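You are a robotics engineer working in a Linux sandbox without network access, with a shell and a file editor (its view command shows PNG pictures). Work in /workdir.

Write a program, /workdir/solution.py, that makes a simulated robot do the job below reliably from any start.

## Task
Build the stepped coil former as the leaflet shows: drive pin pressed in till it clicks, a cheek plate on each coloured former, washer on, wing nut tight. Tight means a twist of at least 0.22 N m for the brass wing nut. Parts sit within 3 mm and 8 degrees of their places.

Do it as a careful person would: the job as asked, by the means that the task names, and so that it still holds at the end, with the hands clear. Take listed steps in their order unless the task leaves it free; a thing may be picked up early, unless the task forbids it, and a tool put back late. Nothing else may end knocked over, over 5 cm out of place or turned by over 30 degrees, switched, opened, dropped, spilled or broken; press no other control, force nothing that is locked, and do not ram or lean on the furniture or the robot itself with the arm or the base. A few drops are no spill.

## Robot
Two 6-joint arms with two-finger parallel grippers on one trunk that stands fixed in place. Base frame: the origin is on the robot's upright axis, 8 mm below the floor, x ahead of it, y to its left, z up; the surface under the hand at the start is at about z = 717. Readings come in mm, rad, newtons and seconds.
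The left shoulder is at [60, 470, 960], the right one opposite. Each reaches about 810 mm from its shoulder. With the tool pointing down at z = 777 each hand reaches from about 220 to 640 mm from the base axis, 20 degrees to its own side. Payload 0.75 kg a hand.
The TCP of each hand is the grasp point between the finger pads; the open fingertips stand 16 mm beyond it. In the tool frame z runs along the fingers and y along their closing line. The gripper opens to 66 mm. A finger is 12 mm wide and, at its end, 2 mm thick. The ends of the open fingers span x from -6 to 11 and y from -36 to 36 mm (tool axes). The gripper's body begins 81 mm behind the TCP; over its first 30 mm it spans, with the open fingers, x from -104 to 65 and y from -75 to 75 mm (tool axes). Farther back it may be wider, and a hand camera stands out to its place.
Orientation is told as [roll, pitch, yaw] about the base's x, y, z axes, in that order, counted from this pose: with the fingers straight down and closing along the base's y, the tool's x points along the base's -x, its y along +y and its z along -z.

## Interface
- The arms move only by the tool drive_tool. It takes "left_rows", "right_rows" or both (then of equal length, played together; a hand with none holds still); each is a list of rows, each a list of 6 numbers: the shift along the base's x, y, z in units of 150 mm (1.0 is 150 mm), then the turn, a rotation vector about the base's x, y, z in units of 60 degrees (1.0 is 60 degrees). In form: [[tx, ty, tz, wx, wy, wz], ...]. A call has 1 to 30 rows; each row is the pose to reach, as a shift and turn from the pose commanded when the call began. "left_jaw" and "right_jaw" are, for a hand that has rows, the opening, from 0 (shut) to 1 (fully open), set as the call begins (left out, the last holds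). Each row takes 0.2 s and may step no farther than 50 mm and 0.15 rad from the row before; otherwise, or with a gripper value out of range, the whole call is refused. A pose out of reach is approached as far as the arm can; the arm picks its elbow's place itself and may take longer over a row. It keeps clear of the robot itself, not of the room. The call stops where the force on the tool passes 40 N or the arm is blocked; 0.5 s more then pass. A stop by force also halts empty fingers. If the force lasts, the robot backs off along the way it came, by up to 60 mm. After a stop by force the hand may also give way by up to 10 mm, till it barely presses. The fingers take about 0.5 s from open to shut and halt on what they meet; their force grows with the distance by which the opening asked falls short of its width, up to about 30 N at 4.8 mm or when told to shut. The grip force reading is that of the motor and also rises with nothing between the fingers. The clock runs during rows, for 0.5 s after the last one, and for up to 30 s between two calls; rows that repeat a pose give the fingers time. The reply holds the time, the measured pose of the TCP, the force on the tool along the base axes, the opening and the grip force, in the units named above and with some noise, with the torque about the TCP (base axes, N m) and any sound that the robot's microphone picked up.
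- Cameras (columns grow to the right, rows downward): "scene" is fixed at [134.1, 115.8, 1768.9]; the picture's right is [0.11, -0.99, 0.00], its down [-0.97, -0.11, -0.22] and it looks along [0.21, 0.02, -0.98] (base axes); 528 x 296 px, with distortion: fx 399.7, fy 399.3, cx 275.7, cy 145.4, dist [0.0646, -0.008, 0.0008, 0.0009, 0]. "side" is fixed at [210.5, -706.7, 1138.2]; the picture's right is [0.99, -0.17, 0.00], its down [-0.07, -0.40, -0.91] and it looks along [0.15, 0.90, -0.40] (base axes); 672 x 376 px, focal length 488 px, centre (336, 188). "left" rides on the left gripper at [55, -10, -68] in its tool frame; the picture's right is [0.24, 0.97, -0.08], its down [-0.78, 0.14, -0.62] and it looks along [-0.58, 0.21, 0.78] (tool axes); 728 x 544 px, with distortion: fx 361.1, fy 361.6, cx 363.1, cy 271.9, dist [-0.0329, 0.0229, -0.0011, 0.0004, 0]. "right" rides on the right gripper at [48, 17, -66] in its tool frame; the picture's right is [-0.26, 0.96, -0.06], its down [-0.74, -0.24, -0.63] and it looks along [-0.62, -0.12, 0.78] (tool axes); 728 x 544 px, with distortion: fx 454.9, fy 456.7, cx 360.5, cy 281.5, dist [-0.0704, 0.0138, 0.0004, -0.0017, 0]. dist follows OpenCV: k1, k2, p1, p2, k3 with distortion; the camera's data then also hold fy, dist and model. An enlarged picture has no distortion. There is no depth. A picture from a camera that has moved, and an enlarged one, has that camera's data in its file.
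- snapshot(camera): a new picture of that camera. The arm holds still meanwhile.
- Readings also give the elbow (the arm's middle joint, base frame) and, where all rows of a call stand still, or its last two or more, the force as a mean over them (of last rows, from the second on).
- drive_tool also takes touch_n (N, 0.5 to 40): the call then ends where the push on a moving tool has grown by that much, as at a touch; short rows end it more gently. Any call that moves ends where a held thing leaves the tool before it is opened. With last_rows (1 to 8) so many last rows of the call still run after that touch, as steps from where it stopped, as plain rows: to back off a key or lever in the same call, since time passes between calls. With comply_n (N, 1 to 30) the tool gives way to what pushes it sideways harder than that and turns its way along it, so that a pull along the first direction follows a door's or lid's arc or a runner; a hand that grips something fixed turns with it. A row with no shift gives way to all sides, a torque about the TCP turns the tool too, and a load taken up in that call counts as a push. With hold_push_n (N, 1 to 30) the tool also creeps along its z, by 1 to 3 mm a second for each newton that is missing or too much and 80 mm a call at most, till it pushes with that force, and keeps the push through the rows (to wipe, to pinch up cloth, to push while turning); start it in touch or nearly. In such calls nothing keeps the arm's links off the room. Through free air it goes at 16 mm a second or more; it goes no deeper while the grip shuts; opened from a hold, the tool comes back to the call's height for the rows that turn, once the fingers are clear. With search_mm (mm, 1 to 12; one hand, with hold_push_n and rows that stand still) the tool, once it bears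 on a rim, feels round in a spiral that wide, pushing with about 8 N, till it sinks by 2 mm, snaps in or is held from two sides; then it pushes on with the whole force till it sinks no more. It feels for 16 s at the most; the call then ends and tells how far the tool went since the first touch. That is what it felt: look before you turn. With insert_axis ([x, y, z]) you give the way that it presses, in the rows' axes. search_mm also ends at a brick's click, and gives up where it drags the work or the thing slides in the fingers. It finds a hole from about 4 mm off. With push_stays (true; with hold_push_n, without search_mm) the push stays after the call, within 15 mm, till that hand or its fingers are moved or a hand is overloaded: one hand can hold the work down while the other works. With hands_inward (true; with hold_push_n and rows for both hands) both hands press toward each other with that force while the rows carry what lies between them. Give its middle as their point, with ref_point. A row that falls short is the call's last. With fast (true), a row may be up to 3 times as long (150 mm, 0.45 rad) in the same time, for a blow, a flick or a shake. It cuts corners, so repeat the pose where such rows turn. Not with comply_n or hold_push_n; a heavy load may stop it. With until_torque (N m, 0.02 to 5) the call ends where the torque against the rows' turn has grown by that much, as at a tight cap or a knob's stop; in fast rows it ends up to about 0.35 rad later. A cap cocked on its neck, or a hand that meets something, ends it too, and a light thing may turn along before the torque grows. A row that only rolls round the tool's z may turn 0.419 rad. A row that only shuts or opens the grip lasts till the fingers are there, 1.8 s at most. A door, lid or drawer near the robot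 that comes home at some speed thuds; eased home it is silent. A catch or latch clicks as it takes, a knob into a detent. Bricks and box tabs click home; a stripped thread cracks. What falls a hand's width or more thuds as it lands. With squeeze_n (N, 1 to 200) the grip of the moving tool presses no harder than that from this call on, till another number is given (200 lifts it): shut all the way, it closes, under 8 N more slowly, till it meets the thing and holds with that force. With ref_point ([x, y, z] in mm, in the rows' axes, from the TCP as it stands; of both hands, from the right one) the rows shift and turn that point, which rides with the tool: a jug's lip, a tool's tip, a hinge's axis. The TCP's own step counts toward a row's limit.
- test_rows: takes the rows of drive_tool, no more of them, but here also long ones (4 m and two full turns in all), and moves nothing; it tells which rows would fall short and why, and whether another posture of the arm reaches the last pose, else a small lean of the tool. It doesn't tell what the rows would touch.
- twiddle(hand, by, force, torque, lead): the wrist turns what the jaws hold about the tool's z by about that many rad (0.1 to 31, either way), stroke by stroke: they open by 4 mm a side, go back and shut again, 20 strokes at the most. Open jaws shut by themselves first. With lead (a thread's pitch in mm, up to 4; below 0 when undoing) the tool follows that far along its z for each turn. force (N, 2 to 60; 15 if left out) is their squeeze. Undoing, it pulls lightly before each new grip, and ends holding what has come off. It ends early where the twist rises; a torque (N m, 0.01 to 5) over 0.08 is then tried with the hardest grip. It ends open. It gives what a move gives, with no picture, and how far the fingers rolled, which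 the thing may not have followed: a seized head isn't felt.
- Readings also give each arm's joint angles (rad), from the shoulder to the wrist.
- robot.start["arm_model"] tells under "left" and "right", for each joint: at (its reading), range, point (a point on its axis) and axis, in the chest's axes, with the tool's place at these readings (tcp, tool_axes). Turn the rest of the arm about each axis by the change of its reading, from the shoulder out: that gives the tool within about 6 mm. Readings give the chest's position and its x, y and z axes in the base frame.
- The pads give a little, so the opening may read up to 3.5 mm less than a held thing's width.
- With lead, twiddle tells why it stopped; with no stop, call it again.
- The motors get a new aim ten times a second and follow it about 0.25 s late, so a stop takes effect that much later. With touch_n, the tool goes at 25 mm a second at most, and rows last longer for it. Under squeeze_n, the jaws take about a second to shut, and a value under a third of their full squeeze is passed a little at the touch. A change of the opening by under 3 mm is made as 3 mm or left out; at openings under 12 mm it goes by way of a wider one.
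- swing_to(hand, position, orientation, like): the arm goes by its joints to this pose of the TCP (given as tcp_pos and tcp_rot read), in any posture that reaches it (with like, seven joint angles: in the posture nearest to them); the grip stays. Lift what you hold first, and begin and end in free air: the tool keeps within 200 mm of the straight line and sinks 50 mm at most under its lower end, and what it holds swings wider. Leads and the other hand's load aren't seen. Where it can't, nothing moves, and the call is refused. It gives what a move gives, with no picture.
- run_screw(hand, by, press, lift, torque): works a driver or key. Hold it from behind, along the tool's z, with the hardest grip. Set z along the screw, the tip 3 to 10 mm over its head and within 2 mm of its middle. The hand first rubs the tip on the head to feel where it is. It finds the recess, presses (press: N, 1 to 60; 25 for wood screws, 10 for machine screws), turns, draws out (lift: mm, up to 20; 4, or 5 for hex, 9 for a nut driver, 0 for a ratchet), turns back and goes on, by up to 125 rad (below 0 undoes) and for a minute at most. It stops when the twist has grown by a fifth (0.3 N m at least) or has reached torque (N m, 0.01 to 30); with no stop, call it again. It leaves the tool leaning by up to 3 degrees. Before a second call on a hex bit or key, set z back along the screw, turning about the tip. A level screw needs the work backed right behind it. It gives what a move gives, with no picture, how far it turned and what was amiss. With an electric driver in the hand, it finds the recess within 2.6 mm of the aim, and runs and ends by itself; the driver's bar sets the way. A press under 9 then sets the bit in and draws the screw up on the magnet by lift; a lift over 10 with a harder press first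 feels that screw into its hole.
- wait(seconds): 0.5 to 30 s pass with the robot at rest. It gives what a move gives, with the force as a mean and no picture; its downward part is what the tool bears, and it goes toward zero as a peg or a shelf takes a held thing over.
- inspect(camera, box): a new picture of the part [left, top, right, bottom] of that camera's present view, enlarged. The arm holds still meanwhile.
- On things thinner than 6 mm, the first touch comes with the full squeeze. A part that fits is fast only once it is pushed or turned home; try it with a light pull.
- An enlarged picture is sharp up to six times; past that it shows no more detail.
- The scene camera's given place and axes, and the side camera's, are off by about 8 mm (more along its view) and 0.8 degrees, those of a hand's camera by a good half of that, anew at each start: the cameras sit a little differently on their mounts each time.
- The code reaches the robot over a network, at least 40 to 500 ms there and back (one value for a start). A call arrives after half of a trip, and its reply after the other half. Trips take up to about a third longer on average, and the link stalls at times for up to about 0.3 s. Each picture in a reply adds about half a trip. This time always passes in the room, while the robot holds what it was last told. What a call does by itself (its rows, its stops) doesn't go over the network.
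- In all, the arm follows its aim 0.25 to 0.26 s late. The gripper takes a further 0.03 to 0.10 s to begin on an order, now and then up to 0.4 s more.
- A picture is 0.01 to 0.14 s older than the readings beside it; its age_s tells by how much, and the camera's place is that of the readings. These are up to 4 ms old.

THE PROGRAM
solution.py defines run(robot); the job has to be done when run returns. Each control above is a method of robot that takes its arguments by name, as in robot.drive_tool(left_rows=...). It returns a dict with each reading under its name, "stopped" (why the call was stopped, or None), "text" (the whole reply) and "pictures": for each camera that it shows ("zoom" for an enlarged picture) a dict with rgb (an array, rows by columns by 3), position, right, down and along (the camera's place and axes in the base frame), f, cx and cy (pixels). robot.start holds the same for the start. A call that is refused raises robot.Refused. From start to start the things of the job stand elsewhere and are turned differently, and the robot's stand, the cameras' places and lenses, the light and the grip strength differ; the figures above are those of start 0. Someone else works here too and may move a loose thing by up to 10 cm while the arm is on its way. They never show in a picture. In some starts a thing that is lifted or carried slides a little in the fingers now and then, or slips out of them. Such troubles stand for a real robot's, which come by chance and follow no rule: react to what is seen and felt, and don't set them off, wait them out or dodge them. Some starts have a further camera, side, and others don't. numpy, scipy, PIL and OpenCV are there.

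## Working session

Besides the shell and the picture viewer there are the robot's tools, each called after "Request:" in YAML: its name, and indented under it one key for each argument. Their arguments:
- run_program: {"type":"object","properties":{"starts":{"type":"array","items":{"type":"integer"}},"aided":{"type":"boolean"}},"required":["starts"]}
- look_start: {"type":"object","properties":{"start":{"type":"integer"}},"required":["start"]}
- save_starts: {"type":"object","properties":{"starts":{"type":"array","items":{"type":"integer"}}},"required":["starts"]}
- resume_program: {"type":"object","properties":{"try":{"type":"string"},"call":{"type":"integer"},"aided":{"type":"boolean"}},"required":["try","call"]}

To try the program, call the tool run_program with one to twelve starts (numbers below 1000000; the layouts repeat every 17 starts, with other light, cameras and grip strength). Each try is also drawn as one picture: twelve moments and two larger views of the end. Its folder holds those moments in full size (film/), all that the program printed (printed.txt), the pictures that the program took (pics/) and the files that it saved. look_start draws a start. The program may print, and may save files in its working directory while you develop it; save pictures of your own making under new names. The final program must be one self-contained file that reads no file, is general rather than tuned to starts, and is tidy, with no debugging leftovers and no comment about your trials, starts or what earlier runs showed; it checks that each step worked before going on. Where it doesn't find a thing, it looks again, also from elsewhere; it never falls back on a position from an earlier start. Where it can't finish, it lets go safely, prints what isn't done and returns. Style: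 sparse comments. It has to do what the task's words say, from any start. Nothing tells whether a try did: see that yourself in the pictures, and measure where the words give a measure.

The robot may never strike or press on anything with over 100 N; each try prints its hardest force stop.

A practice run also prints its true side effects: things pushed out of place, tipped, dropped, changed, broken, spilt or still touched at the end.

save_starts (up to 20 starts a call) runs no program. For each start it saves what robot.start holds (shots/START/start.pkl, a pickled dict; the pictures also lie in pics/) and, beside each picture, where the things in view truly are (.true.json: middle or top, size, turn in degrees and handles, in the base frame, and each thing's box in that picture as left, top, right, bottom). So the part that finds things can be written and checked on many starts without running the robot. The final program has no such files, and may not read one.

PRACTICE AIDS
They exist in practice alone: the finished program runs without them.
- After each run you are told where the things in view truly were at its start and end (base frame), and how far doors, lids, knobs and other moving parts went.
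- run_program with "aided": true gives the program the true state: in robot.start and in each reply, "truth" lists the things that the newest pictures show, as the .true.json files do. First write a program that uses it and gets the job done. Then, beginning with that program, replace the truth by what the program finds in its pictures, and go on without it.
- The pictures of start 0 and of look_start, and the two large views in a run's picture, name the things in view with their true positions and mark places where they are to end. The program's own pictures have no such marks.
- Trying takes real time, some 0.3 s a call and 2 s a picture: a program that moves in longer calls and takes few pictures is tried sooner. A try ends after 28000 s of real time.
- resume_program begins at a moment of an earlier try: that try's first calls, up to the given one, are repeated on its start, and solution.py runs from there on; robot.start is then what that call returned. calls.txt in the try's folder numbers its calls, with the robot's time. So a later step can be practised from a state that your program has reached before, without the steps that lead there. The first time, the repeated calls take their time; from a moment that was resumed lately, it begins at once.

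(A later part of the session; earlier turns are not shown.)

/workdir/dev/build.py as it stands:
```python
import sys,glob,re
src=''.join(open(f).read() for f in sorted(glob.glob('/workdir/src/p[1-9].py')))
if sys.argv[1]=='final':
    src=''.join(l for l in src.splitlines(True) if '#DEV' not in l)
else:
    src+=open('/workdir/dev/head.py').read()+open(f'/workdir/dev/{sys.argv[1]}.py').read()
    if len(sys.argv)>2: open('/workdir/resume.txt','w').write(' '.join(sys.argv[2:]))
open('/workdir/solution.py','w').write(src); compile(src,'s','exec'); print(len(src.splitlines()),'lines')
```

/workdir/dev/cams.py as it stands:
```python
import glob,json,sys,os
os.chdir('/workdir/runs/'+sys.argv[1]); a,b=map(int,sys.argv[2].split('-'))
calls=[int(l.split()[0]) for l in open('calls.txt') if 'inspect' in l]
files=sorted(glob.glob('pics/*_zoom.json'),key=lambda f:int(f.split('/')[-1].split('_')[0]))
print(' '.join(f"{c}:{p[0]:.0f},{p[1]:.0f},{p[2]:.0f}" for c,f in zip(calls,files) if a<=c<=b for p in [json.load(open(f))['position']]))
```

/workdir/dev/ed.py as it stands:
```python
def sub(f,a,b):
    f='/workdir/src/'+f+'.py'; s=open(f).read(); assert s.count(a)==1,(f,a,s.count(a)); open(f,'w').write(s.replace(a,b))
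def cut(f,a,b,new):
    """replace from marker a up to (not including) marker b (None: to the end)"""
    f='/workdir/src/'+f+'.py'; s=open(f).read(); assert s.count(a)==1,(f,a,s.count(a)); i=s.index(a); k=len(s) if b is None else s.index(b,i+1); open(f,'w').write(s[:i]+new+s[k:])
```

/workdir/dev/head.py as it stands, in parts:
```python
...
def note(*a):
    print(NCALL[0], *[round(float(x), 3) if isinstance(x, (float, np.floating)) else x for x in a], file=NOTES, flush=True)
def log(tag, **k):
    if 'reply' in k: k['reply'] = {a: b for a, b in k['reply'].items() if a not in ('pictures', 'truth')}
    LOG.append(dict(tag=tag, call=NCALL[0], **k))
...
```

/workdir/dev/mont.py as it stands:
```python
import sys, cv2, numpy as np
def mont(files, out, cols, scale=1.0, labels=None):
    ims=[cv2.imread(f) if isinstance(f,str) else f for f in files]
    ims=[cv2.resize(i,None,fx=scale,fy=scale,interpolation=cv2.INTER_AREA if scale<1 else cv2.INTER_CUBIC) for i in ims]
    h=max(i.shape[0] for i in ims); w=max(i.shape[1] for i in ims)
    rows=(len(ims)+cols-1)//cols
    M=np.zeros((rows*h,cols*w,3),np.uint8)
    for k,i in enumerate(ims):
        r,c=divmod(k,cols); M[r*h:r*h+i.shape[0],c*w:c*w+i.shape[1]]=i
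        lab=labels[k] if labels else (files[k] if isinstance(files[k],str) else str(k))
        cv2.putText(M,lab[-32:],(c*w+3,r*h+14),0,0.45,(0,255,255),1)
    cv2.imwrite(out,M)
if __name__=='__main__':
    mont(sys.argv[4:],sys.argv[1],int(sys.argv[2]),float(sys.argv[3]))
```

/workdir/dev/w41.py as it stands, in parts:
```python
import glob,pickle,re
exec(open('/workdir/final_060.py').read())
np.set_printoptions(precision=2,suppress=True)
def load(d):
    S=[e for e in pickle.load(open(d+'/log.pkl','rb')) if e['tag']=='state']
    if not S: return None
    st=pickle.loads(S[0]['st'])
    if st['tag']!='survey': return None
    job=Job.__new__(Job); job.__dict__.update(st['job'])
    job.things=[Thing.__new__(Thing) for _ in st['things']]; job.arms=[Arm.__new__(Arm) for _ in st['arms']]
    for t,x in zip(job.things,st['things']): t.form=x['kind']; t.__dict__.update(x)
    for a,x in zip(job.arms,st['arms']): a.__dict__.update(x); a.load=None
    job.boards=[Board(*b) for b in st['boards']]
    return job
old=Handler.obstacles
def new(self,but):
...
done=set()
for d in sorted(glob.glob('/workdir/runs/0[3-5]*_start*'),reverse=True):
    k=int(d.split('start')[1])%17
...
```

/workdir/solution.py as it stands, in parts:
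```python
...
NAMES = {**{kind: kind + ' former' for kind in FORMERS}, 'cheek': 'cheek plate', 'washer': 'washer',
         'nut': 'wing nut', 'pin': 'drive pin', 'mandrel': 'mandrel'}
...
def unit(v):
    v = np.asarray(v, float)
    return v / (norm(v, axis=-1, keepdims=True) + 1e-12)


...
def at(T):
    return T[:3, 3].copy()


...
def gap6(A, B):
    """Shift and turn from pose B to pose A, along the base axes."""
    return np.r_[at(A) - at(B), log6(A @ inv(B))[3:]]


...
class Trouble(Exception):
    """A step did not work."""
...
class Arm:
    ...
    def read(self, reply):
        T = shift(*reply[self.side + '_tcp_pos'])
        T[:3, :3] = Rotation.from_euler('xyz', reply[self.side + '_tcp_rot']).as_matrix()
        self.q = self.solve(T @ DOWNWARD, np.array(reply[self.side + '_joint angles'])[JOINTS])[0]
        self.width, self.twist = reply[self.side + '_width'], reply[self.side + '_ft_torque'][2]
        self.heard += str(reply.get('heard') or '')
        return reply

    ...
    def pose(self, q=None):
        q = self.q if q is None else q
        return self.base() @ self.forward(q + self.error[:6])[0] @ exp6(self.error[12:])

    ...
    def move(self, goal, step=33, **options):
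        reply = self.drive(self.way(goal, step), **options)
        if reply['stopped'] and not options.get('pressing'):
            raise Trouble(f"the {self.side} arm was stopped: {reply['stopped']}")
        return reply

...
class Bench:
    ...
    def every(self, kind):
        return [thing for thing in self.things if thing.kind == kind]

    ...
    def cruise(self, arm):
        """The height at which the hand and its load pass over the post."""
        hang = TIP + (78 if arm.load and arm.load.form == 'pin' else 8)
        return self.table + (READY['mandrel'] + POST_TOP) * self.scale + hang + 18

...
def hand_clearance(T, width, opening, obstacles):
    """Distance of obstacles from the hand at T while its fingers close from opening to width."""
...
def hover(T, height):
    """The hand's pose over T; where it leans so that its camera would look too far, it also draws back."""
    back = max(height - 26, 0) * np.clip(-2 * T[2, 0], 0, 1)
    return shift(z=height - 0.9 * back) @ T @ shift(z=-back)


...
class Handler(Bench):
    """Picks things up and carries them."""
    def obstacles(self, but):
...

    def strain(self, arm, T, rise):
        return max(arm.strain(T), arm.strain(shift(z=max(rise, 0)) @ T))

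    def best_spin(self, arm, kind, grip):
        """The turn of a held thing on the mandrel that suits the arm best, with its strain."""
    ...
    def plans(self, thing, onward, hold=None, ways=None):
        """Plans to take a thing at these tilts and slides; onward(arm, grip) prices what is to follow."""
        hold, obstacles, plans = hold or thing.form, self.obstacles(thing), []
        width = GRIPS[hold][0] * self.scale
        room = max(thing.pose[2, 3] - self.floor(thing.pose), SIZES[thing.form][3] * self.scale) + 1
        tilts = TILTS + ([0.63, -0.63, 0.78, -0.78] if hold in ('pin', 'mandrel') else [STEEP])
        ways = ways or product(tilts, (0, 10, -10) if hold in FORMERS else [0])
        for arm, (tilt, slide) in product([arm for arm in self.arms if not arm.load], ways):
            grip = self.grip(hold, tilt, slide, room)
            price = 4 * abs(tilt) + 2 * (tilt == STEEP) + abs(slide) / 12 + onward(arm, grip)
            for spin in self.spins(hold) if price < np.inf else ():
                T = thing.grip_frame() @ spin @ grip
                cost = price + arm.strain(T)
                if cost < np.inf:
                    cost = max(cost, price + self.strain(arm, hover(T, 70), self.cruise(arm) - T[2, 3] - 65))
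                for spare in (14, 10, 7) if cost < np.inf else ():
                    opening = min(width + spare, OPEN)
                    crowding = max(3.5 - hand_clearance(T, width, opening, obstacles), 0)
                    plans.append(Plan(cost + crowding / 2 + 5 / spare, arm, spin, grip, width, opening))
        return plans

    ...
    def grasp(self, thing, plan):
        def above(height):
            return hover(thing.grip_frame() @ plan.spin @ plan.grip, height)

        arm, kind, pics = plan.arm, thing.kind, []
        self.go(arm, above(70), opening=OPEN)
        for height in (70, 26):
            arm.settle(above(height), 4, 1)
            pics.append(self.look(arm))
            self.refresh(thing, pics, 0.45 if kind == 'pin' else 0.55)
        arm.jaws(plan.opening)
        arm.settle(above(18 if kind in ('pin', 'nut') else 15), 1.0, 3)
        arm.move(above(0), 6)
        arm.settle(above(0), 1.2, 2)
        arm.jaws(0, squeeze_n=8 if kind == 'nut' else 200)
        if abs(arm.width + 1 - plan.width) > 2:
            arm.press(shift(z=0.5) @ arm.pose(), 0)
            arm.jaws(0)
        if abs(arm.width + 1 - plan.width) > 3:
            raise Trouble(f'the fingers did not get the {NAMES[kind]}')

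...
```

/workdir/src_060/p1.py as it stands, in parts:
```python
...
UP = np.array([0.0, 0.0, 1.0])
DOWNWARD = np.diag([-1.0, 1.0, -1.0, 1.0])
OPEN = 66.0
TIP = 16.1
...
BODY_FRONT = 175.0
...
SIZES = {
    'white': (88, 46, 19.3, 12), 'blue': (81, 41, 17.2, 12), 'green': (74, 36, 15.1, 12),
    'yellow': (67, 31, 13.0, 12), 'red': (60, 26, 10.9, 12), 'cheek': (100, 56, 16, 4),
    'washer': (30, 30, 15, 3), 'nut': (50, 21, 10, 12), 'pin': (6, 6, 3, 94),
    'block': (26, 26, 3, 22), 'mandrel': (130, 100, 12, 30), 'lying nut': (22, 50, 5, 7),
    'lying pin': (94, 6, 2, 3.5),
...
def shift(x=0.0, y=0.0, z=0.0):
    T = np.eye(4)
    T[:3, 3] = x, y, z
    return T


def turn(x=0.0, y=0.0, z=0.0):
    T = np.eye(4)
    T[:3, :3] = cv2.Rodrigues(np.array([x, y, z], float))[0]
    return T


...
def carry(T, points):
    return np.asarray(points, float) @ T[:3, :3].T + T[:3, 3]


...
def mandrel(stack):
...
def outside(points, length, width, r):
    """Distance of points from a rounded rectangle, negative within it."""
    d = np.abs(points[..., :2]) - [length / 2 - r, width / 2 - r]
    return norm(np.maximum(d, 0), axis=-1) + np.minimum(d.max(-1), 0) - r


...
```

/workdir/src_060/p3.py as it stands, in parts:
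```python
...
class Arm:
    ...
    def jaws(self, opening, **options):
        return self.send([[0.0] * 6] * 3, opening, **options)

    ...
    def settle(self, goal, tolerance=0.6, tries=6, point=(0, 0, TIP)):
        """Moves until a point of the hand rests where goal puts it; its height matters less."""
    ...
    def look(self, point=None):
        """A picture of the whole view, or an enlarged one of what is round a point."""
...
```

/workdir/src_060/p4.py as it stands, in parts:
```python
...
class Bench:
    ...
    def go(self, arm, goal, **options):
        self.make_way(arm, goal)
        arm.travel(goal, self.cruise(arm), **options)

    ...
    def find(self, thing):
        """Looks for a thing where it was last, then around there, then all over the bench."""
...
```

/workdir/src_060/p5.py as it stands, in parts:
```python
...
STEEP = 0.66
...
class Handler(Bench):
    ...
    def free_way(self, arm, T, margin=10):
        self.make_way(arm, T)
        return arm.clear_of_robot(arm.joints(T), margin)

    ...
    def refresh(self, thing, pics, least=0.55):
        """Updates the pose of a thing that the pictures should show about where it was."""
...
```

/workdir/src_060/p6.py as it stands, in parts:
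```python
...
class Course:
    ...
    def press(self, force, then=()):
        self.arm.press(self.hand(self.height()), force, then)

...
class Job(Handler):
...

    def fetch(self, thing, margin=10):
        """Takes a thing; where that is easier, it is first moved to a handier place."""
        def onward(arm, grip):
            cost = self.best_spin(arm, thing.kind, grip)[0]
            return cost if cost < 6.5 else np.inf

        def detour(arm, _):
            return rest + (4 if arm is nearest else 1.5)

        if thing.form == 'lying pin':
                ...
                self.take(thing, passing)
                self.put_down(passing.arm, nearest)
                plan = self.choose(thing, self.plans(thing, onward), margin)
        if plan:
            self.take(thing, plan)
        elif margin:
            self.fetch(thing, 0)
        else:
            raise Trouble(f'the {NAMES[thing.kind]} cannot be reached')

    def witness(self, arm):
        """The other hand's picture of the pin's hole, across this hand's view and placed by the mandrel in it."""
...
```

View /workdir/v/m2.png

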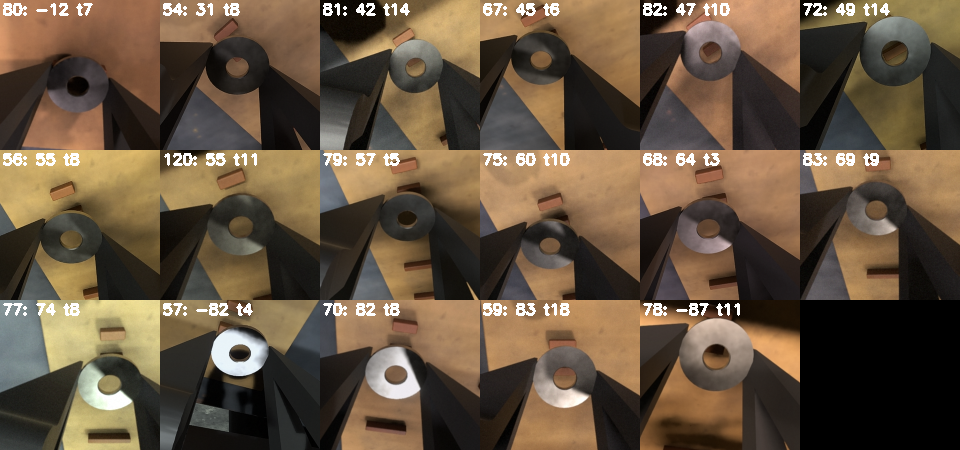

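```bash
cd /workdir/dev && python3 - <<'E'
from ed import *
sub('p5','''    def strain(self, arm, T, rise):
''','''    def across_rails(self, T):
        """The price of pinching the rails under the washer, which run along the row of the boards."""
        row = unit(at(self.boards[0].pose) - at(self.boards[1].pose))
        return 1 - (T[:3, 1] @ row) ** 2

    def strain(self, arm, T, rise):
''')
sub('p5','''                    cost = max(cost, price + self.strain(arm, hover(T, 70), self.cruise(arm) - T[2, 3] - 65))
''','''                    cost = max(cost, price + self.strain(arm, hover(T, 70), self.cruise(arm) - T[2, 3] - 65))
                    cost += (hold == 'washer') * self.across_rails(T)
''')
sub('p5','''        arm.move(above(0), 6)
''','''        if hand_clearance(above(0), plan.width, plan.opening, self.obstacles(thing)) < 3:
            arm.move(above(9), 4)
            note('crowded', gap6(arm.pose(), above(9))[:3], arm.force)  #DEV
            if gap6(arm.pose(), above(9))[2] > 7:
                raise Trouble(f'the fingers do not get down to the {NAMES[kind]}')
        arm.move(above(0), 6)
''')
E
cd /workdir && python3 dev/build.py full && timeout 400 python3 dev/dry.py 12 && python3 dev/build.py final && python3 dev/lint.py && awk 'length>120' solution.py | wc -l && cp solution.py final_063.py && cp -r src src_063
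cat > dev/w44.py <<'E'
src=open('/workdir/dev/w41.py').read().replace('final_060','final_063')
exec(src[:src.index('old=Handler')]); Handler.free_way=lambda *a,**k: True
done=set(); out=[]
for d in sorted(glob.glob('/workdir/runs/0[3-5]*_start*'),reverse=True):
    k=int(d.split('start')[1])%17
    if k in done or not glob.glob(d+'/log.pkl'): continue
    try: j=load(d)
    except Exception: continue
    if j is None: continue
    done.add(k); t=j.every('washer')[0]; j.things=[x for x in j.things if x.kind in('washer','nut','mandrel','block')]
    p=min(j.plans(t,lambda arm,grip: min(j.best_spin(arm,'washer',grip)[0],3)),key=lambda p:p.cost); T=t.pose@p.spin@p.grip
    yaw=[-86,-87,-98,-84,-84,-99,-91,-95,-85,-102,-92,-99,-96,-85,-88,-90,-89][k]
    out.append(f"{k}:{(np.degrees(np.arctan2(T[1,1],T[0,1]))-yaw)%180-90:.0f}/{hand_clearance(T,p.width,66,j.obstacles(t)):.0f}")
print(' '.join(out))
E
timeout 170 python3 dev/w44.py
```

```text
2013 lines
DONE
12 [624] [1038.3999999999999]
1910 lines
unread attrs set()
undefined set()
dev attrs []
0
1:73/94 16:-86/70 13:-71/124 10:-38/142 9:-54/152 2:-75/142 15:-58/143 14:-79/103 8:-73/58 5:-72/122 3:-85/106 12:-89/73 11:-69/104 7:-81/88 6:-82/59 0:89/97 4:-64/121
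```

```bash
cd /workdir && sed -i 's|out.append(f"{k}:.*|out.append(f"{k}:{(np.degrees(np.arctan2(T[1,1],T[0,1]))-yaw)%180-90:.0f} pen{j.across_rails(T):.2f} row{(np.degrees(np.arctan2(*(at(j.boards[0].pose)-at(j.boards[1].pose))[1::-1]))-yaw):.0f} b{(np.degrees(heading(j.boards[1].pose))-yaw+45)%90-45:.0f};")|' dev/w44.py && timeout 300 python3 dev/w44.py
```

```text
1:73 pen0.05 row-4 b-1; 16:-86 pen0.01 row-1 b0; 13:-71 pen0.06 row5 b-1; 10:-38 pen0.47 row8 b0; 9:-54 pen0.22 row9 b0; 2:-75 pen0.03 row6 b0; 15:-58 pen0.26 row1 b0; 14:-79 pen0.03 row1 b1; 8:-73 pen0.06 row3 b0; 5:-72 pen0.02 row10 b-1; 3:-85 pen0.01 row-1 b-0; 12:-89 pen0.00 row0 b0; 11:-69 pen0.08 row5 b-0; 7:-81 pen0.03 row0 b-0; 6:-82 pen0.02 row1 b0; 0:89 pen0.00 row0 b1; 4:-64 pen0.14 row3 b1;
```

```bash
cd /workdir/dev && python3 - <<'E'
from ed import *
sub('p5','return 1 - (T[:3, 1] @ row) ** 2','return 4 * max(0.85 - (T[:3, 1] @ row) ** 2, 0)')
E
cd /workdir && python3 dev/build.py final && python3 dev/lint.py && cp solution.py final_063.py && cp src/* src_063/ && sed -i 's|out.append(f"{k}:.*|out.append(f"{k}:{(np.degrees(np.arctan2(T[1,1],T[0,1]))-yaw)%180-90:.0f} c{p.cost:.1f} t{lean(T@DOWNWARD):.2f};")|' dev/w44.py && timeout 300 python3 dev/w44.py
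```

```text
1910 lines
unread attrs set()
undefined set()
dev attrs []
1:73 c0.5 t0.01; 16:71 c2.6 t0.25; 13:-71 c2.1 t0.25; 10:-38 c4.1 t0.25; 9:-54 c2.5 t0.25; 2:83 c1.2 t0.00; 15:-58 c3.5 t0.51; 14:78 c1.6 t0.00; 8:-73 c2.2 t0.25; 5:-72 c2.7 t0.50; 3:73 c1.6 t0.25; 12:69 c1.6 t0.25; 11:-69 c1.6 t0.25; 7:77 c2.4 t0.25; 6:76 c2.1 t0.25; 0:89 c1.8 t0.25; 4:-64 c3.8 t0.25;
```

Request:
run_program:
  starts: [97,95,84,93,137,99,88,91,96,89]

```text
start 97: the program ran to its end; ended at 1496 s after 779 calls; force stops 0; side effects: none; picture: runs/063_start97/film.png
truly, at the start (base frame, mm): mandrel foot middle [393.0, -32.0, 768.0], turned 160.0 degrees; white former middle [257.0, -185.0, 722.0], turned 176.0 degrees; brown cheek plate middle [438.0, 310.0, 727.0], turned -6.0 degrees; blue former middle [361.0, -333.0, 722.0], turned 6.0 degrees; brown cheek plate middle [428.0, 217.0, 727.0], turned -6.0 degrees; green former middle [356.0, -200.0, 722.0], turned -88.0 degrees; brown cheek plate middle [419.0, 125.0, 727.0], turned -6.0 degrees; yellow former middle [307.0, -390.0, 722.0], turned 174.0 degrees; brown cheek plate middle [303.0, 320.0, 727.0], turned -173.0 degrees; red former middle [390.0, -266.0, 722.0], turned 179.0 degrees; brown cheek plate middle [300.0, 233.0, 727.0], turned 176.0 degrees; wide washer middle [287.0, 139.0, 727.0], turned 66.0 degrees; drive pin middle [254.0, -350.0, 761.0], turned 163.0 degrees; brass wing nut middle [225.0, -355.0, 727.0], turned 146.0 degrees; cheek board middle [363.0, 224.0, 717.0], turned -96.0 degrees; former board middle [309.0, -272.0, 723.0], turned -94.0 degrees
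truly, at the end (base frame, mm): mandrel foot middle [327.0, 6.0, 768.0], turned 168.0 degrees; white former middle [327.0, 6.0, 743.0], turned 168.0 degrees; brown cheek plate middle [327.0, 7.0, 810.0], turned -11.0 degrees; blue former middle [327.0, 6.0, 758.0], turned -12.0 degrees; brown cheek plate middle [327.0, 6.0, 780.0], turned -12.0 degrees; green former middle [327.0, 6.0, 773.0], turned 168.0 degrees; brown cheek plate middle [327.0, 6.0, 750.0], turned -12.0 degrees; yellow former middle [327.0, 6.0, 788.0], turned 169.0 degrees; brown cheek plate middle [327.0, 6.0, 795.0], turned 169.0 degrees; red former middle [327.0, 6.0, 803.0], turned 169.0 degrees; brown cheek plate middle [327.0, 6.0, 765.0], turned 168.0 degrees; wide washer middle [327.0, 7.0, 814.0], turned 23.0 degrees; drive pin middle [308.0, 10.0, 768.0], turned 125.0 degrees; brass wing nut middle [327.0, 6.0, 826.0], turned 135.0 degrees; former board middle [309.0, -272.0, 723.0], turned -94.0 degrees; cheek board middle [363.0, 224.0, 717.0], turned -96.0 degrees

start 95: the program ran to its end; ended at 1531 s after 765 calls; force stops 0; side effects: none; picture: runs/063_start95/film.png
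truly, at the start (base frame, mm): mandrel foot middle [343.0, 194.0, 761.0], turned 127.0 degrees; white former middle [300.0, 43.0, 715.0], turned -175.0 degrees; brown cheek plate middle [359.0, 573.0, 720.0], turned -2.0 degrees; blue former middle [405.0, 39.0, 715.0], turned 145.0 degrees; brown cheek plate middle [357.0, 485.0, 720.0], turned -2.0 degrees; green former middle [342.0, -30.0, 715.0], turned 143.0 degrees; brown cheek plate middle [354.0, 398.0, 720.0], turned -2.0 degrees; yellow former middle [354.0, -124.0, 715.0], turned -75.0 degrees; brown cheek plate middle [232.0, 577.0, 720.0], turned -2.0 degrees; red former middle [406.0, -91.0, 715.0], turned -159.0 degrees; brown cheek plate middle [229.0, 495.0, 720.0], turned 173.0 degrees; wide washer middle [226.0, 402.0, 720.0], turned -111.0 degrees; drive pin middle [323.0, -146.0, 754.0], turned 40.0 degrees; brass wing nut middle [260.0, -98.0, 719.0], turned 119.0 degrees; cheek board middle [293.0, 487.0, 710.0], turned -92.0 degrees; former board middle [351.0, -37.0, 715.0], turned -91.0 degrees
truly, at the end (base frame, mm): mandrel foot middle [406.0, 219.0, 761.0], turned 131.0 degrees; white former middle [406.0, 219.0, 736.0], turned 131.0 degrees; brown cheek plate middle [407.0, 219.0, 789.0], turned -49.0 degrees; blue former middle [407.0, 219.0, 751.0], turned 131.0 degrees; brown cheek plate middle [406.0, 219.0, 759.0], turned -49.0 degrees; green former middle [407.0, 219.0, 766.0], turned -49.0 degrees; brown cheek plate middle [407.0, 219.0, 743.0], turned -49.0 degrees; yellow former middle [406.0, 219.0, 782.0], turned 131.0 degrees; brown cheek plate middle [406.0, 219.0, 804.0], turned -48.0 degrees; red former middle [406.0, 219.0, 797.0], turned 132.0 degrees; brown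 cheek plate middle [407.0, 219.0, 774.0], turned 131.0 degrees; wide washer middle [406.0, 219.0, 808.0], turned -155.0 degrees; drive pin middle [394.0, 233.0, 762.0], turned 14.0 degrees; brass wing nut middle [406.0, 219.0, 820.0], turned -124.0 degrees; cheek board middle [293.0, 487.0, 710.0], turned -92.0 degrees; copper wire middle [560.0, 629.0, 709.0]

start 84: the program ran to its end; ended at 1778 s after 805 calls; force stops 0; side effects: none; picture: runs/063_start84/film.png
truly, at the start (base frame, mm): mandrel foot middle [384.0, 43.0, 766.0], turned -73.0 degrees; white former middle [347.0, -109.0, 718.0], turned -38.0 degrees; brown cheek plate middle [399.0, 389.0, 722.0], turned 1.0 degrees; blue former middle [269.0, -144.0, 718.0], turned 168.0 degrees; brown cheek plate middle [400.0, 298.0, 722.0], turned 1.0 degrees; green former middle [275.0, -227.0, 718.0], turned 94.0 degrees; brown cheek plate middle [401.0, 207.0, 722.0], turned 1.0 degrees; yellow former middle [412.0, -292.0, 718.0], turned 169.0 degrees; brown cheek plate middle [273.0, 389.0, 722.0], turned -2.0 degrees; red former middle [401.0, -193.0, 718.0], turned 72.0 degrees; brown cheek plate middle [281.0, 294.0, 722.0], turned 9.0 degrees; wide washer middle [278.0, 206.0, 722.0], turned 86.0 degrees; drive pin middle [322.0, -284.0, 758.0], turned 36.0 degrees; brass wing nut middle [295.0, -329.0, 723.0], turned 132.0 degrees; former board middle [337.0, -213.0, 719.0], turned -86.0 degrees; cheek board middle [339.0, 297.0, 712.0], turned -89.0 degrees
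truly, at the end (base frame, mm): mandrel foot middle [319.0, 12.0, 766.0], turned -83.0 degrees; white former middle [319.0, 11.0, 740.0], turned -83.0 degrees; brown cheek plate middle [319.0, 12.0, 810.0], turned -84.0 degrees; blue former middle [319.0, 12.0, 755.0], turned -83.0 degrees; brown cheek plate middle [319.0, 11.0, 779.0], turned -83.0 degrees; green former middle [319.0, 12.0, 771.0], turned 97.0 degrees; brown cheek plate middle [319.0, 11.0, 748.0], turned -83.0 degrees; yellow former middle [319.0, 11.0, 787.0], turned -83.0 degrees; brown cheek plate middle [319.0, 11.0, 795.0], turned -83.0 degrees; red former middle [319.0, 12.0, 802.0], turned 97.0 degrees; brown cheek plate middle [319.0, 12.0, 763.0], turned -83.0 degrees; wide washer middle [319.0, 12.0, 814.0], turned 43.0 degrees; drive pin middle [322.0, -8.0, 766.0], turned 83.0 degrees; brass wing nut middle [319.0, 12.0, 826.0], turned -98.0 degrees; cheek board middle [339.0, 297.0, 712.0], turned -89.0 degrees; former board middle [337.0, -213.0, 719.0], turned -86.0 degrees

start 93: the program ran to its end; ended at 1485 s after 779 calls; force stops 0; side effects: none; picture: runs/063_start93/film.png
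truly, at the start (base frame, mm): mandrel foot middle [358.0, 235.0, 772.0], turned -12.0 degrees; white former middle [390.0, 89.0, 725.0], turned 101.0 degrees; brown cheek plate middle [366.0, 571.0, 729.0], turned 5.0 degrees; blue former middle [313.0, 36.0, 725.0], turned -178.0 degrees; brown cheek plate middle [373.0, 477.0, 729.0], turned 5.0 degrees; green former middle [336.0, -38.0, 725.0], turned -143.0 degrees; brown cheek plate middle [381.0, 383.0, 729.0], turned 5.0 degrees; yellow former middle [417.0, -12.0, 725.0], turned -31.0 degrees; brown cheek plate middle [251.0, 565.0, 729.0], turned 13.0 degrees; red former middle [363.0, -147.0, 725.0], turned -12.0 degrees; brown cheek plate middle [255.0, 465.0, 729.0], turned 11.0 degrees; wide washer middle [264.0, 374.0, 728.0], turned -87.0 degrees; drive pin middle [364.0, -115.0, 765.0], turned 65.0 degrees; brass wing nut middle [309.0, -102.0, 730.0], turned -75.0 degrees; former board middle [385.0, -28.0, 726.0], turned -85.0 degrees; cheek board middle [315.0, 473.0, 719.0], turned -85.0 degrees
truly, at the end (base frame, mm): mandrel foot middle [358.0, 235.0, 772.0], turned -12.0 degrees; white former middle [359.0, 235.0, 746.0], turned 168.0 degrees; brown cheek plate middle [359.0, 235.0, 800.0], turned -12.0 degrees; blue former middle [359.0, 235.0, 762.0], turned 168.0 degrees; brown cheek plate middle [359.0, 235.0, 770.0], turned -12.0 degrees; green former middle [358.0, 235.0, 777.0], turned 168.0 degrees; brown cheek plate middle [359.0, 235.0, 754.0], turned -12.0 degrees; yellow former middle [358.0, 235.0, 793.0], turned 168.0 degrees; brown cheek plate middle [358.0, 235.0, 816.0], turned -13.0 degrees; red former middle [359.0, 235.0, 808.0], turned -12.0 degrees; brown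 cheek plate middle [358.0, 235.0, 785.0], turned -12.0 degrees; wide washer middle [358.0, 235.0, 819.0], turned -135.0 degrees; drive pin middle [377.0, 231.0, 773.0], turned -37.0 degrees; brass wing nut middle [358.0, 235.0, 831.0], turned -84.0 degrees; cheek board middle [315.0, 473.0, 719.0], turned -85.0 degrees; copper wire middle [583.0, 628.0, 720.0]

start 137: the program ran to its end; ended at 1695 s after 823 calls; force stops 0; side effects: none; picture: runs/063_start137/film.png
truly, at the start (base frame, mm): mandrel foot middle [371.0, 20.0, 772.0], turned 25.0 degrees; white former middle [260.0, -163.0, 727.0], turned 10.0 degrees; brown cheek plate middle [364.0, 360.0, 732.0], turned 3.0 degrees; blue former middle [268.0, -267.0, 727.0], turned 78.0 degrees; brown cheek plate middle [368.0, 274.0, 732.0], turned 3.0 degrees; green former middle [347.0, -181.0, 727.0], turned 23.0 degrees; brown cheek plate middle [372.0, 188.0, 732.0], turned 3.0 degrees; yellow former middle [352.0, -341.0, 727.0], turned 130.0 degrees; brown cheek plate middle [240.0, 356.0, 732.0], turned 10.0 degrees; red former middle [386.0, -259.0, 727.0], turned 63.0 degrees; brown cheek plate middle [242.0, 264.0, 732.0], turned 167.0 degrees; wide washer middle [245.0, 182.0, 731.0], turned 111.0 degrees; drive pin middle [247.0, -316.0, 765.0], turned 88.0 degrees; brass wing nut middle [196.0, -320.0, 731.0], turned -179.0 degrees; coil former leaflet middle [648.0, -65.0, 847.0], turned -93.0 degrees; former board middle [300.0, -247.0, 728.0], turned -92.0 degrees
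truly, at the end (base frame, mm): mandrel foot middle [347.0, 4.0, 772.0], turned 33.0 degrees; white former middle [347.0, 5.0, 747.0], turned 32.0 degrees; brown cheek plate middle [347.0, 4.0, 799.0], turned 33.0 degrees; blue former middle [347.0, 4.0, 762.0], turned 32.0 degrees; brown cheek plate middle [347.0, 4.0, 769.0], turned 32.0 degrees; green former middle [347.0, 4.0, 777.0], turned 33.0 degrees; brown cheek plate middle [347.0, 4.0, 755.0], turned 32.0 degrees; yellow former middle [347.0, 4.0, 791.0], turned 33.0 degrees; brown cheek plate middle [347.0, 4.0, 814.0], turned 33.0 degrees; red former middle [347.0, 4.0, 806.0], turned 33.0 degrees; brown cheek plate middle [347.0, 4.0, 784.0], turned -147.0 degrees; wide washer middle [347.0, 5.0, 817.0], turned 91.0 degrees; drive pin middle [363.0, 14.0, 772.0], turned -103.0 degrees; brass wing nut middle [347.0, 4.0, 828.0], turned 168.0 degrees; cheek board middle [305.0, 271.0, 722.0], turned -87.0 degrees; former board middle [300.0, -247.0, 728.0], turned -92.0 degrees

start 99: the program ran to its end; ended at 1552 s after 842 calls; force stops 0; side effects: none; picture: runs/063_start99/film.png
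truly, at the start (base frame, mm): mandrel foot middle [340.0, 129.0, 762.0], turned 4.0 degrees; white former middle [361.0, -6.0, 716.0], turned 139.0 degrees; brown cheek plate middle [357.0, 494.0, 721.0], turned 2.0 degrees; blue former middle [260.0, -25.0, 716.0], turned 55.0 degrees; brown cheek plate middle [360.0, 405.0, 721.0], turned 2.0 degrees; green former middle [287.0, -240.0, 714.0], turned 81.0 degrees; brown cheek plate middle [364.0, 317.0, 721.0], turned 2.0 degrees; yellow former middle [356.0, -238.0, 709.0], turned -175.0 degrees; brown cheek plate middle [241.0, 489.0, 721.0], turned -18.0 degrees; red former middle [346.0, -72.0, 716.0], turned -171.0 degrees; brown cheek plate middle [241.0, 402.0, 721.0], turned 167.0 degrees; wide washer middle [243.0, 312.0, 720.0], turned 73.0 degrees; drive pin middle [293.0, -194.0, 754.0], turned -105.0 degrees; brass wing nut middle [236.0, -196.0, 721.0], turned 82.0 degrees; former board middle [319.0, -97.0, 717.0], turned -88.0 degrees; cheek board middle [300.0, 403.0, 711.0], turned -88.0 degrees
truly, at the end (base frame, mm): mandrel foot middle [297.0, 89.0, 762.0], turned -6.0 degrees; white former middle [297.0, 89.0, 737.0], turned 173.0 degrees; brown cheek plate middle [297.0, 89.0, 803.0], turned -9.0 degrees; blue former middle [297.0, 89.0, 752.0], turned 173.0 degrees; brown cheek plate middle [297.0, 89.0, 774.0], turned -7.0 degrees; green former middle [297.0, 89.0, 766.0], turned -7.0 degrees; brown cheek plate middle [297.0, 89.0, 744.0], turned -7.0 degrees; yellow former middle [297.0, 89.0, 781.0], turned 173.0 degrees; brown cheek plate middle [297.0, 89.0, 788.0], turned -7.0 degrees; red former middle [297.0, 89.0, 796.0], turned 172.0 degrees; brown cheek plate middle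 [297.0, 89.0, 759.0], turned 173.0 degrees; wide washer middle [297.0, 89.0, 806.0], turned 11.0 degrees; drive pin middle [315.0, 87.0, 762.0], turned 111.0 degrees; brass wing nut middle [297.0, 89.0, 818.0], turned -110.0 degrees; cheek board middle [300.0, 403.0, 711.0], turned -88.0 degrees; copper wire middle [570.0, 544.0, 712.0]

start 88: the program ran to its end; ended at 1509 s after 713 calls; force stops 0; side effects: none; picture: runs/063_start88/film.png
truly, at the start (base frame, mm): mandrel foot middle [456.0, 36.0, 760.0], turned 29.0 degrees; white former middle [458.0, -105.0, 713.0], turned 93.0 degrees; brown cheek plate middle [384.0, 385.0, 717.0], turned 6.0 degrees; blue former middle [329.0, -148.0, 713.0], turned 102.0 degrees; brown cheek plate middle [393.0, 298.0, 717.0], turned 6.0 degrees; green former middle [335.0, -234.0, 713.0], turned -56.0 degrees; brown cheek plate middle [402.0, 212.0, 717.0], turned 6.0 degrees; yellow former middle [423.0, -352.0, 713.0], turned -18.0 degrees; brown cheek plate middle [269.0, 379.0, 717.0], turned -19.0 degrees; red former middle [436.0, -287.0, 713.0], turned -53.0 degrees; brown cheek plate middle [280.0, 287.0, 717.0], turned -1.0 degrees; wide washer middle [286.0, 200.0, 717.0], turned 110.0 degrees; drive pin middle [335.0, -322.0, 752.0], turned -173.0 degrees; brass wing nut middle [359.0, -373.0, 711.0], turned -90.0 degrees; former board middle [381.0, -227.0, 714.0], turned -87.0 degrees; cheek board middle [335.0, 292.0, 708.0], turned -84.0 degrees
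truly, at the end (base frame, mm): mandrel foot middle [344.0, 3.0, 760.0], turned 47.0 degrees; white former middle [344.0, 3.0, 734.0], turned 47.0 degrees; brown cheek plate middle [344.0, 3.0, 802.0], turned -131.0 degrees; blue former middle [344.0, 4.0, 749.0], turned 47.0 degrees; brown cheek plate middle [344.0, 3.0, 772.0], turned -133.0 degrees; green former middle [344.0, 4.0, 765.0], turned 47.0 degrees; brown cheek plate middle [344.0, 3.0, 742.0], turned -133.0 degrees; yellow former middle [344.0, 4.0, 780.0], turned 48.0 degrees; brown cheek plate middle [344.0, 4.0, 787.0], turned -132.0 degrees; red former middle [344.0, 4.0, 795.0], turned 48.0 degrees; brown cheek plate middle [344.0, 3.0, 757.0], turned -133.0 degrees; wide washer middle [344.0, 3.0, 806.0], turned 54.0 degrees; drive pin middle [357.0, 17.0, 760.0], turned -19.0 degrees; brass wing nut middle [344.0, 3.0, 818.0], turned 173.0 degrees; cheek board middle [335.0, 292.0, 708.0], turned -84.0 degrees; former board middle [381.0, -227.0, 714.0], turned -87.0 degrees

start 91: the program ran to its end; ended at 1402 s after 710 calls; force stops 0; side effects: none; picture: runs/063_start91/film.png
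truly, at the start (base frame, mm): mandrel foot middle [357.0, 19.0, 771.0], turned -92.0 degrees; white former middle [299.0, -100.0, 724.0], turned 89.0 degrees; brown cheek plate middle [360.0, 350.0, 728.0], turned -1.0 degrees; blue former middle [382.0, -117.0, 724.0], turned -115.0 degrees; brown cheek plate middle [358.0, 256.0, 728.0], turned -1.0 degrees; green former middle [258.0, -235.0, 724.0], turned -119.0 degrees; brown cheek plate middle [357.0, 162.0, 728.0], turned -1.0 degrees; yellow former middle [267.0, -380.0, 721.0], turned -90.0 degrees; brown cheek plate middle [240.0, 349.0, 728.0], turned -14.0 degrees; red former middle [341.0, -245.0, 724.0], turned -161.0 degrees; brown cheek plate middle [240.0, 261.0, 728.0], turned 175.0 degrees; wide washer middle [236.0, 163.0, 727.0], turned -92.0 degrees; drive pin middle [235.0, -319.0, 764.0], turned 154.0 degrees; brass wing nut middle [352.0, -182.0, 729.0], turned -27.0 degrees; cheek board middle [298.0, 257.0, 718.0], turned -91.0 degrees; former board middle [302.0, -231.0, 725.0], turned -98.0 degrees
truly, at the end (base frame, mm): mandrel foot middle [356.0, 18.0, 771.0], turned -94.0 degrees; white former middle [356.0, 18.0, 745.0], turned -94.0 degrees; brown cheek plate middle [360.0, 350.0, 728.0], turned -1.0 degrees; blue former middle [356.0, 18.0, 761.0], turned 86.0 degrees; brown cheek plate middle [356.0, 18.0, 768.0], turned -94.0 degrees; green former middle [356.0, 18.0, 776.0], turned 86.0 degrees; brown cheek plate middle [356.0, 18.0, 753.0], turned -94.0 degrees; yellow former middle [184.0, -429.0, 716.0], turned -101.0 degrees; brown cheek plate middle [240.0, 349.0, 728.0], turned -14.0 degrees; red former middle [341.0, -245.0, 724.0], turned -161.0 degrees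; brown cheek plate middle [356.0, 18.0, 784.0], turned -93.0 degrees; wide washer middle [236.0, 163.0, 727.0], turned -92.0 degrees; drive pin middle [355.0, -1.0, 772.0], turned 34.0 degrees; brass wing nut middle [352.0, -182.0, 729.0], turned -27.0 degrees; cheek board middle [298.0, 257.0, 718.0], turned -91.0 degrees; former board middle [302.0, -231.0, 725.0], turned -98.0 degrees
Stopped: the yellow former cannot be reached. Not done: yellow former, cheek plate, red former, cheek plate, washer, wing nut

start 96: the program ran to its end; ended at 1709 s after 875 calls; force stops 0; side effects: none; picture: runs/063_start96/film.png
truly, at the start (base frame, mm): mandrel foot middle [448.0, 113.0, 778.0], turned -85.0 degrees; white former middle [321.0, -18.0, 731.0], turned -37.0 degrees; brown cheek plate middle [452.0, 461.0, 735.0], turned -9.0 degrees; blue former middle [296.0, -71.0, 731.0], turned 150.0 degrees; brown cheek plate middle [437.0, 367.0, 735.0], turned -9.0 degrees; green former middle [417.0, -15.0, 731.0], turned 150.0 degrees; brown cheek plate middle [423.0, 273.0, 735.0], turned -9.0 degrees; yellow former middle [419.0, -82.0, 731.0], turned 113.0 degrees; brown cheek plate middle [330.0, 479.0, 735.0], turned -9.0 degrees; red former middle [326.0, -250.0, 728.0], turned -72.0 degrees; brown cheek plate middle [315.0, 385.0, 735.0], turned -9.0 degrees; wide washer middle [301.0, 291.0, 734.0], turned -101.0 degrees; drive pin middle [283.0, -191.0, 771.0], turned -14.0 degrees; brass wing nut middle [332.0, -137.0, 736.0], turned -143.0 degrees; former board middle [350.0, -103.0, 732.0], turned -104.0 degrees; cheek board middle [376.0, 376.0, 725.0], turned -99.0 degrees
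truly, at the end (base frame, mm): mandrel foot middle [370.0, 111.0, 778.0], turned -73.0 degrees; white former middle [370.0, 111.0, 752.0], turned -73.0 degrees; brown cheek plate middle [370.0, 111.0, 807.0], turned -74.0 degrees; blue former middle [370.0, 111.0, 768.0], turned 106.0 degrees; brown cheek plate middle [370.0, 111.0, 776.0], turned -74.0 degrees; green former middle [370.0, 111.0, 783.0], turned -74.0 degrees; brown cheek plate middle [370.0, 111.0, 760.0], turned -74.0 degrees; yellow former middle [370.0, 111.0, 799.0], turned 106.0 degrees; brown cheek plate middle [370.0, 110.0, 822.0], turned -73.0 degrees; red former middle [370.0, 110.0, 814.0], turned 106.0 degrees; brown cheek plate middle [370.0, 111.0, 791.0], turned -74.0 degrees; wide washer middle [370.0, 111.0, 825.0], turned -127.0 degrees; drive pin middle [375.0, 92.0, 779.0], turned -137.0 degrees; brass wing nut middle [370.0, 111.0, 837.0], turned -71.0 degrees; cheek board middle [376.0, 376.0, 725.0], turned -99.0 degrees; copper wire middle [654.0, 510.0, 726.0]

start 89: the program ran to its end; ended at 1790 s after 885 calls; force stops 0; side effects: none; picture: runs/063_start89/film.png
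truly, at the start (base frame, mm): mandrel foot middle [371.0, 167.0, 769.0], turned -147.0 degrees; white former middle [397.0, -6.0, 721.0], turned -172.0 degrees; brown cheek plate middle [348.0, 529.0, 724.0], turned 6.0 degrees; blue former middle [298.0, -30.0, 721.0], turned 135.0 degrees; brown cheek plate middle [357.0, 445.0, 724.0], turned 6.0 degrees; green former middle [329.0, -105.0, 721.0], turned 157.0 degrees; brown cheek plate middle [366.0, 361.0, 724.0], turned 6.0 degrees; yellow former middle [424.0, -209.0, 721.0], turned -78.0 degrees; brown cheek plate middle [231.0, 518.0, 724.0], turned -169.0 degrees; red former middle [429.0, -73.0, 721.0], turned 153.0 degrees; brown cheek plate middle [243.0, 436.0, 724.0], turned -179.0 degrees; wide washer middle [248.0, 348.0, 723.0], turned -84.0 degrees; drive pin middle [370.0, -203.0, 761.0], turned 128.0 degrees; brass wing nut middle [309.0, -185.0, 726.0], turned 114.0 degrees; coil former leaflet middle [687.0, 160.0, 841.0], turned -84.0 degrees; cheek board middle [299.0, 439.0, 714.0], turned -84.0 degrees
truly, at the end (base frame, mm): mandrel foot middle [288.0, 106.0, 769.0], turned -151.0 degrees; white former middle [288.0, 106.0, 742.0], turned -152.0 degrees; brown cheek plate middle [289.0, 106.0, 813.0], turned 29.0 degrees; blue former middle [288.0, 106.0, 758.0], turned -152.0 degrees; brown cheek plate middle [289.0, 106.0, 782.0], turned 28.0 degrees; green former middle [289.0, 106.0, 774.0], turned -152.0 degrees; brown cheek plate middle [288.0, 106.0, 750.0], turned 28.0 degrees; yellow former middle [289.0, 106.0, 790.0], turned -152.0 degrees; brown cheek plate middle [289.0, 106.0, 797.0], turned 29.0 degrees; red former middle [288.0, 106.0, 805.0], turned -151.0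 degrees; brown cheek plate middle [289.0, 106.0, 766.0], turned 28.0 degrees; wide washer middle [288.0, 107.0, 817.0], turned -128.0 degrees; drive pin middle [271.0, 97.0, 769.0], turned 147.0 degrees; brass wing nut middle [288.0, 106.0, 829.0], turned 164.0 degrees; cheek board middle [299.0, 439.0, 714.0], turned -84.0 degrees; copper wire middle [569.0, 582.0, 715.0]
```

```bash
cd /workdir && cmp solution.py final_063.py && echo same && python3 dev/cams.py 063_start91 300-480; awk '{print $4}' runs/063_start91/calls.txt | sed -n '330,710p' | sort | uniq -c; grep -n "BODY_FRONT" src/*.py | cut -c1-150
```

```text
same
304:339,72,935 306:374,71,928 323:372,73,950 328:307,240,875 330:307,239,830 336:307,238,841 340:393,69,924 342:341,68,918 357:341,67,939 362:224,-242,880 364:224,-245,834 372:225,-243,846 377:342,30,948 379:371,48,937 391:371,48,958 398:207,247,886 400:207,245,840 407:213,247,850 411:326,11,941 413:368,-14,935 427:368,-12,955 432:243,-404,870 434:244,-401,830 439:315,54,1015 441:266,70,1015 443:284,30,1014 446:204,-382,1004 448:218,-340,1002 450:260,-318,1006 470:315,55,1014 472:266,68,1014 474:282,31,1015 478:211,-573,978 480:186,-382,1002
    159 drive_tool
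     73 inspect
    149 test_rows
src/p1.py:23:BODY_FRONT = 175.0
src/p5.py:183:        too_near = BODY_FRONT + 15 + SIZES[thing.form][0] / 2 - thing.pose[0, 3]
src/p5.py:261:            return any(self.strain(arm, hand, 150) < 1.5 and carry(hand, -150 * UP)[0] > BODY_FRONT + 70
```

```bash
cd /workdir/dev && python3 - <<'E'
import glob
from mont import mont
d='/workdir/runs/063_start91'
calls=[int(l.split()[0]) for l in open(d+'/calls.txt') if 'inspect' in l]
files=sorted(glob.glob(d+'/pics/*_zoom.png'),key=lambda f:int(f.split('/')[-1].split('_')[0]))
L=[(c,f) for c,f in zip(calls,files) if c in (432,434,446,448)]
mont([f for _,f in L],'/workdir/v/m1.png',4,0.42,[str(c) for c,_ in L])
E
sed -n 428,470p /workdir/runs/063_start91/calls.txt | awk '{printf "%s %s %s; ", $1,$2,substr($4,1,5)}'
```

```text
428 981.0 drive; 429 981.1 test_; 430 987.7 drive; 431 989.4 drive; 432 989.5 inspe; 433 991.6 drive; 434 991.8 inspe; 435 993.2 drive; 436 998.9 drive; 437 1005.1 drive; 438 1006.4 drive; 439 1006.5 inspe; 440 1009.9 drive; 441 1010.1 inspe; 442 1013.4 drive; 443 1013.6 inspe; 444 1026.9 drive; 445 1029.0 drive; 446 1029.1 inspe; 447 1032.5 drive; 448 1032.6 inspe; 449 1036.0 drive; 450 1036.1 inspe; 451 1037.5 test_; 452 1037.6 test_; 453 1037.8 test_; 454 1037.9 test_; 455 1038.2 test_; 456 1038.4 test_; 457 1038.5 test_; 458 1038.7 test_; 459 1039.3 test_; 460 1039.4 test_; 461 1039.6 test_; 462 1039.7 test_; 463 1040.0 test_; 464 1040.2 test_; 465 1040.3 test_; 466 1040.5 test_; 467 1043.0 drive; 468 1049.1 drive; 469 1050.4 drive; 470 1050.5 inspe; 
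```

View /workdir/v/m1.png

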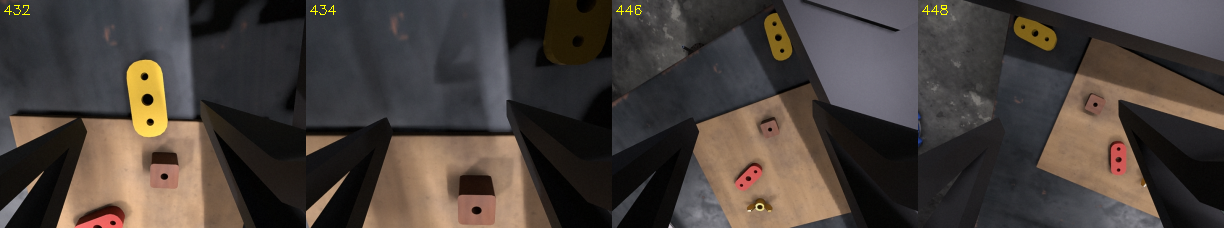

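```bash
cd /workdir/dev && python3 - <<'E'
from ed import *
sub('p6','''    def fetch(self, thing, margin=10):
''','''    def way_out(self, thing):
        """The free straight shift that takes a thing farthest from the robot, and no nearer to the table's end."""
        def room(way):
            return outside(carry(inv(shift(*way) @ thing.pose), clutter), *size).min()

        clutter, size, ways = self.clutter(thing), np.array(SIZES[thing.form][:3]) * self.scale, [np.zeros(3)]
        least = min(room(ways[0]) - 1, 3)
        for angle in np.linspace(0.1, 1.1, 6) * np.sign(self.mandrel.pose[1, 3] - thing.pose[1, 3]):
            for way in np.outer(range(5, 75, 5), [np.cos(angle), np.sin(angle), 0]):
                if room(way) < least:
                    break
                ways.append(way)
        return max(ways, key=lambda way: way[0])

    def rake_out(self, thing):
        """Draws a thing away from the robot's body with a corner of the shut fingertips in its hole."""
        start, way = at(thing.pose), self.way_out(thing)
        hands = [shift(*start) @ turn(z=yaw) @ turn(y=tilt) @ DOWNWARD @ shift(1.6, 0, -TIP)
                 for yaw, tilt in product(np.linspace(-0.9, 0.9, 7), (0.5, STEEP, 0.8))]
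        choices = [(self.strain(arm, T, 100) + arm.strain(shift(*way) @ T), arm, T) for arm in self.arms for T in hands]
        usable = ((arm, T) for cost, arm, T in sorted(choices, key=lambda choice: choice[0])
                  if cost < 14 and hand_clearance(T, 0, 0, self.obstacles(thing)) > 3 and self.free_way(arm, T, 4))
        worthwhile = thing.form == thing.kind != 'pin' and start[0] < BODY_FRONT + 90 and way[0] > 15
        arm, T = next(usable, (None, None)) if worthwhile else (None, None)
        if arm is None:
            raise Trouble(f'the {NAMES[thing.kind]} cannot be reached')
        note('RAKE', arm.side, start, way, T[:3, 2])  #DEV
        self.go(arm, shift(z=30) @ T, opening=OPEN)
        self.refresh(thing, [self.look(arm)], 0.4)
        T = shift(*at(thing.pose) - start) @ T
        arm.jaws(0, squeeze_n=200)
        arm.settle(shift(z=5) @ T, 1, 3)
        arm.press(shift(z=-3) @ T, 3, [shift(*part * way - 3 * UP) @ T for part in np.linspace(0, 1, 16)])
        note('raked', gap6(arm.pose(), T)[:3], arm.force)  #DEV
        arm.move(shift(z=30) @ arm.pose(), 8)
        thing.pose, thing.known = shift(*way) @ thing.pose, False
        self.find(thing)
        if thing.pose[0, 3] < start[0] + 8:
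            raise Trouble(f'the {NAMES[thing.kind]} lies too close to the robot')

    def fetch(self, thing, margin=10):
''')
sub('p6','''        else:
            raise Trouble(f'the {NAMES[thing.kind]} cannot be reached')
''','''        else:
            self.rake_out(thing)
            self.fetch(thing)
''')
E
cd /workdir && grep -n -A3 "^def at" src/p1.py && python3 dev/build.py full && awk 'length>120 && !/#DEV/' src/p6.py | wc -l
```

```text
68:def at(T):
69-    return T[:3, 3].copy()
70-
71-
2054 lines
0
```

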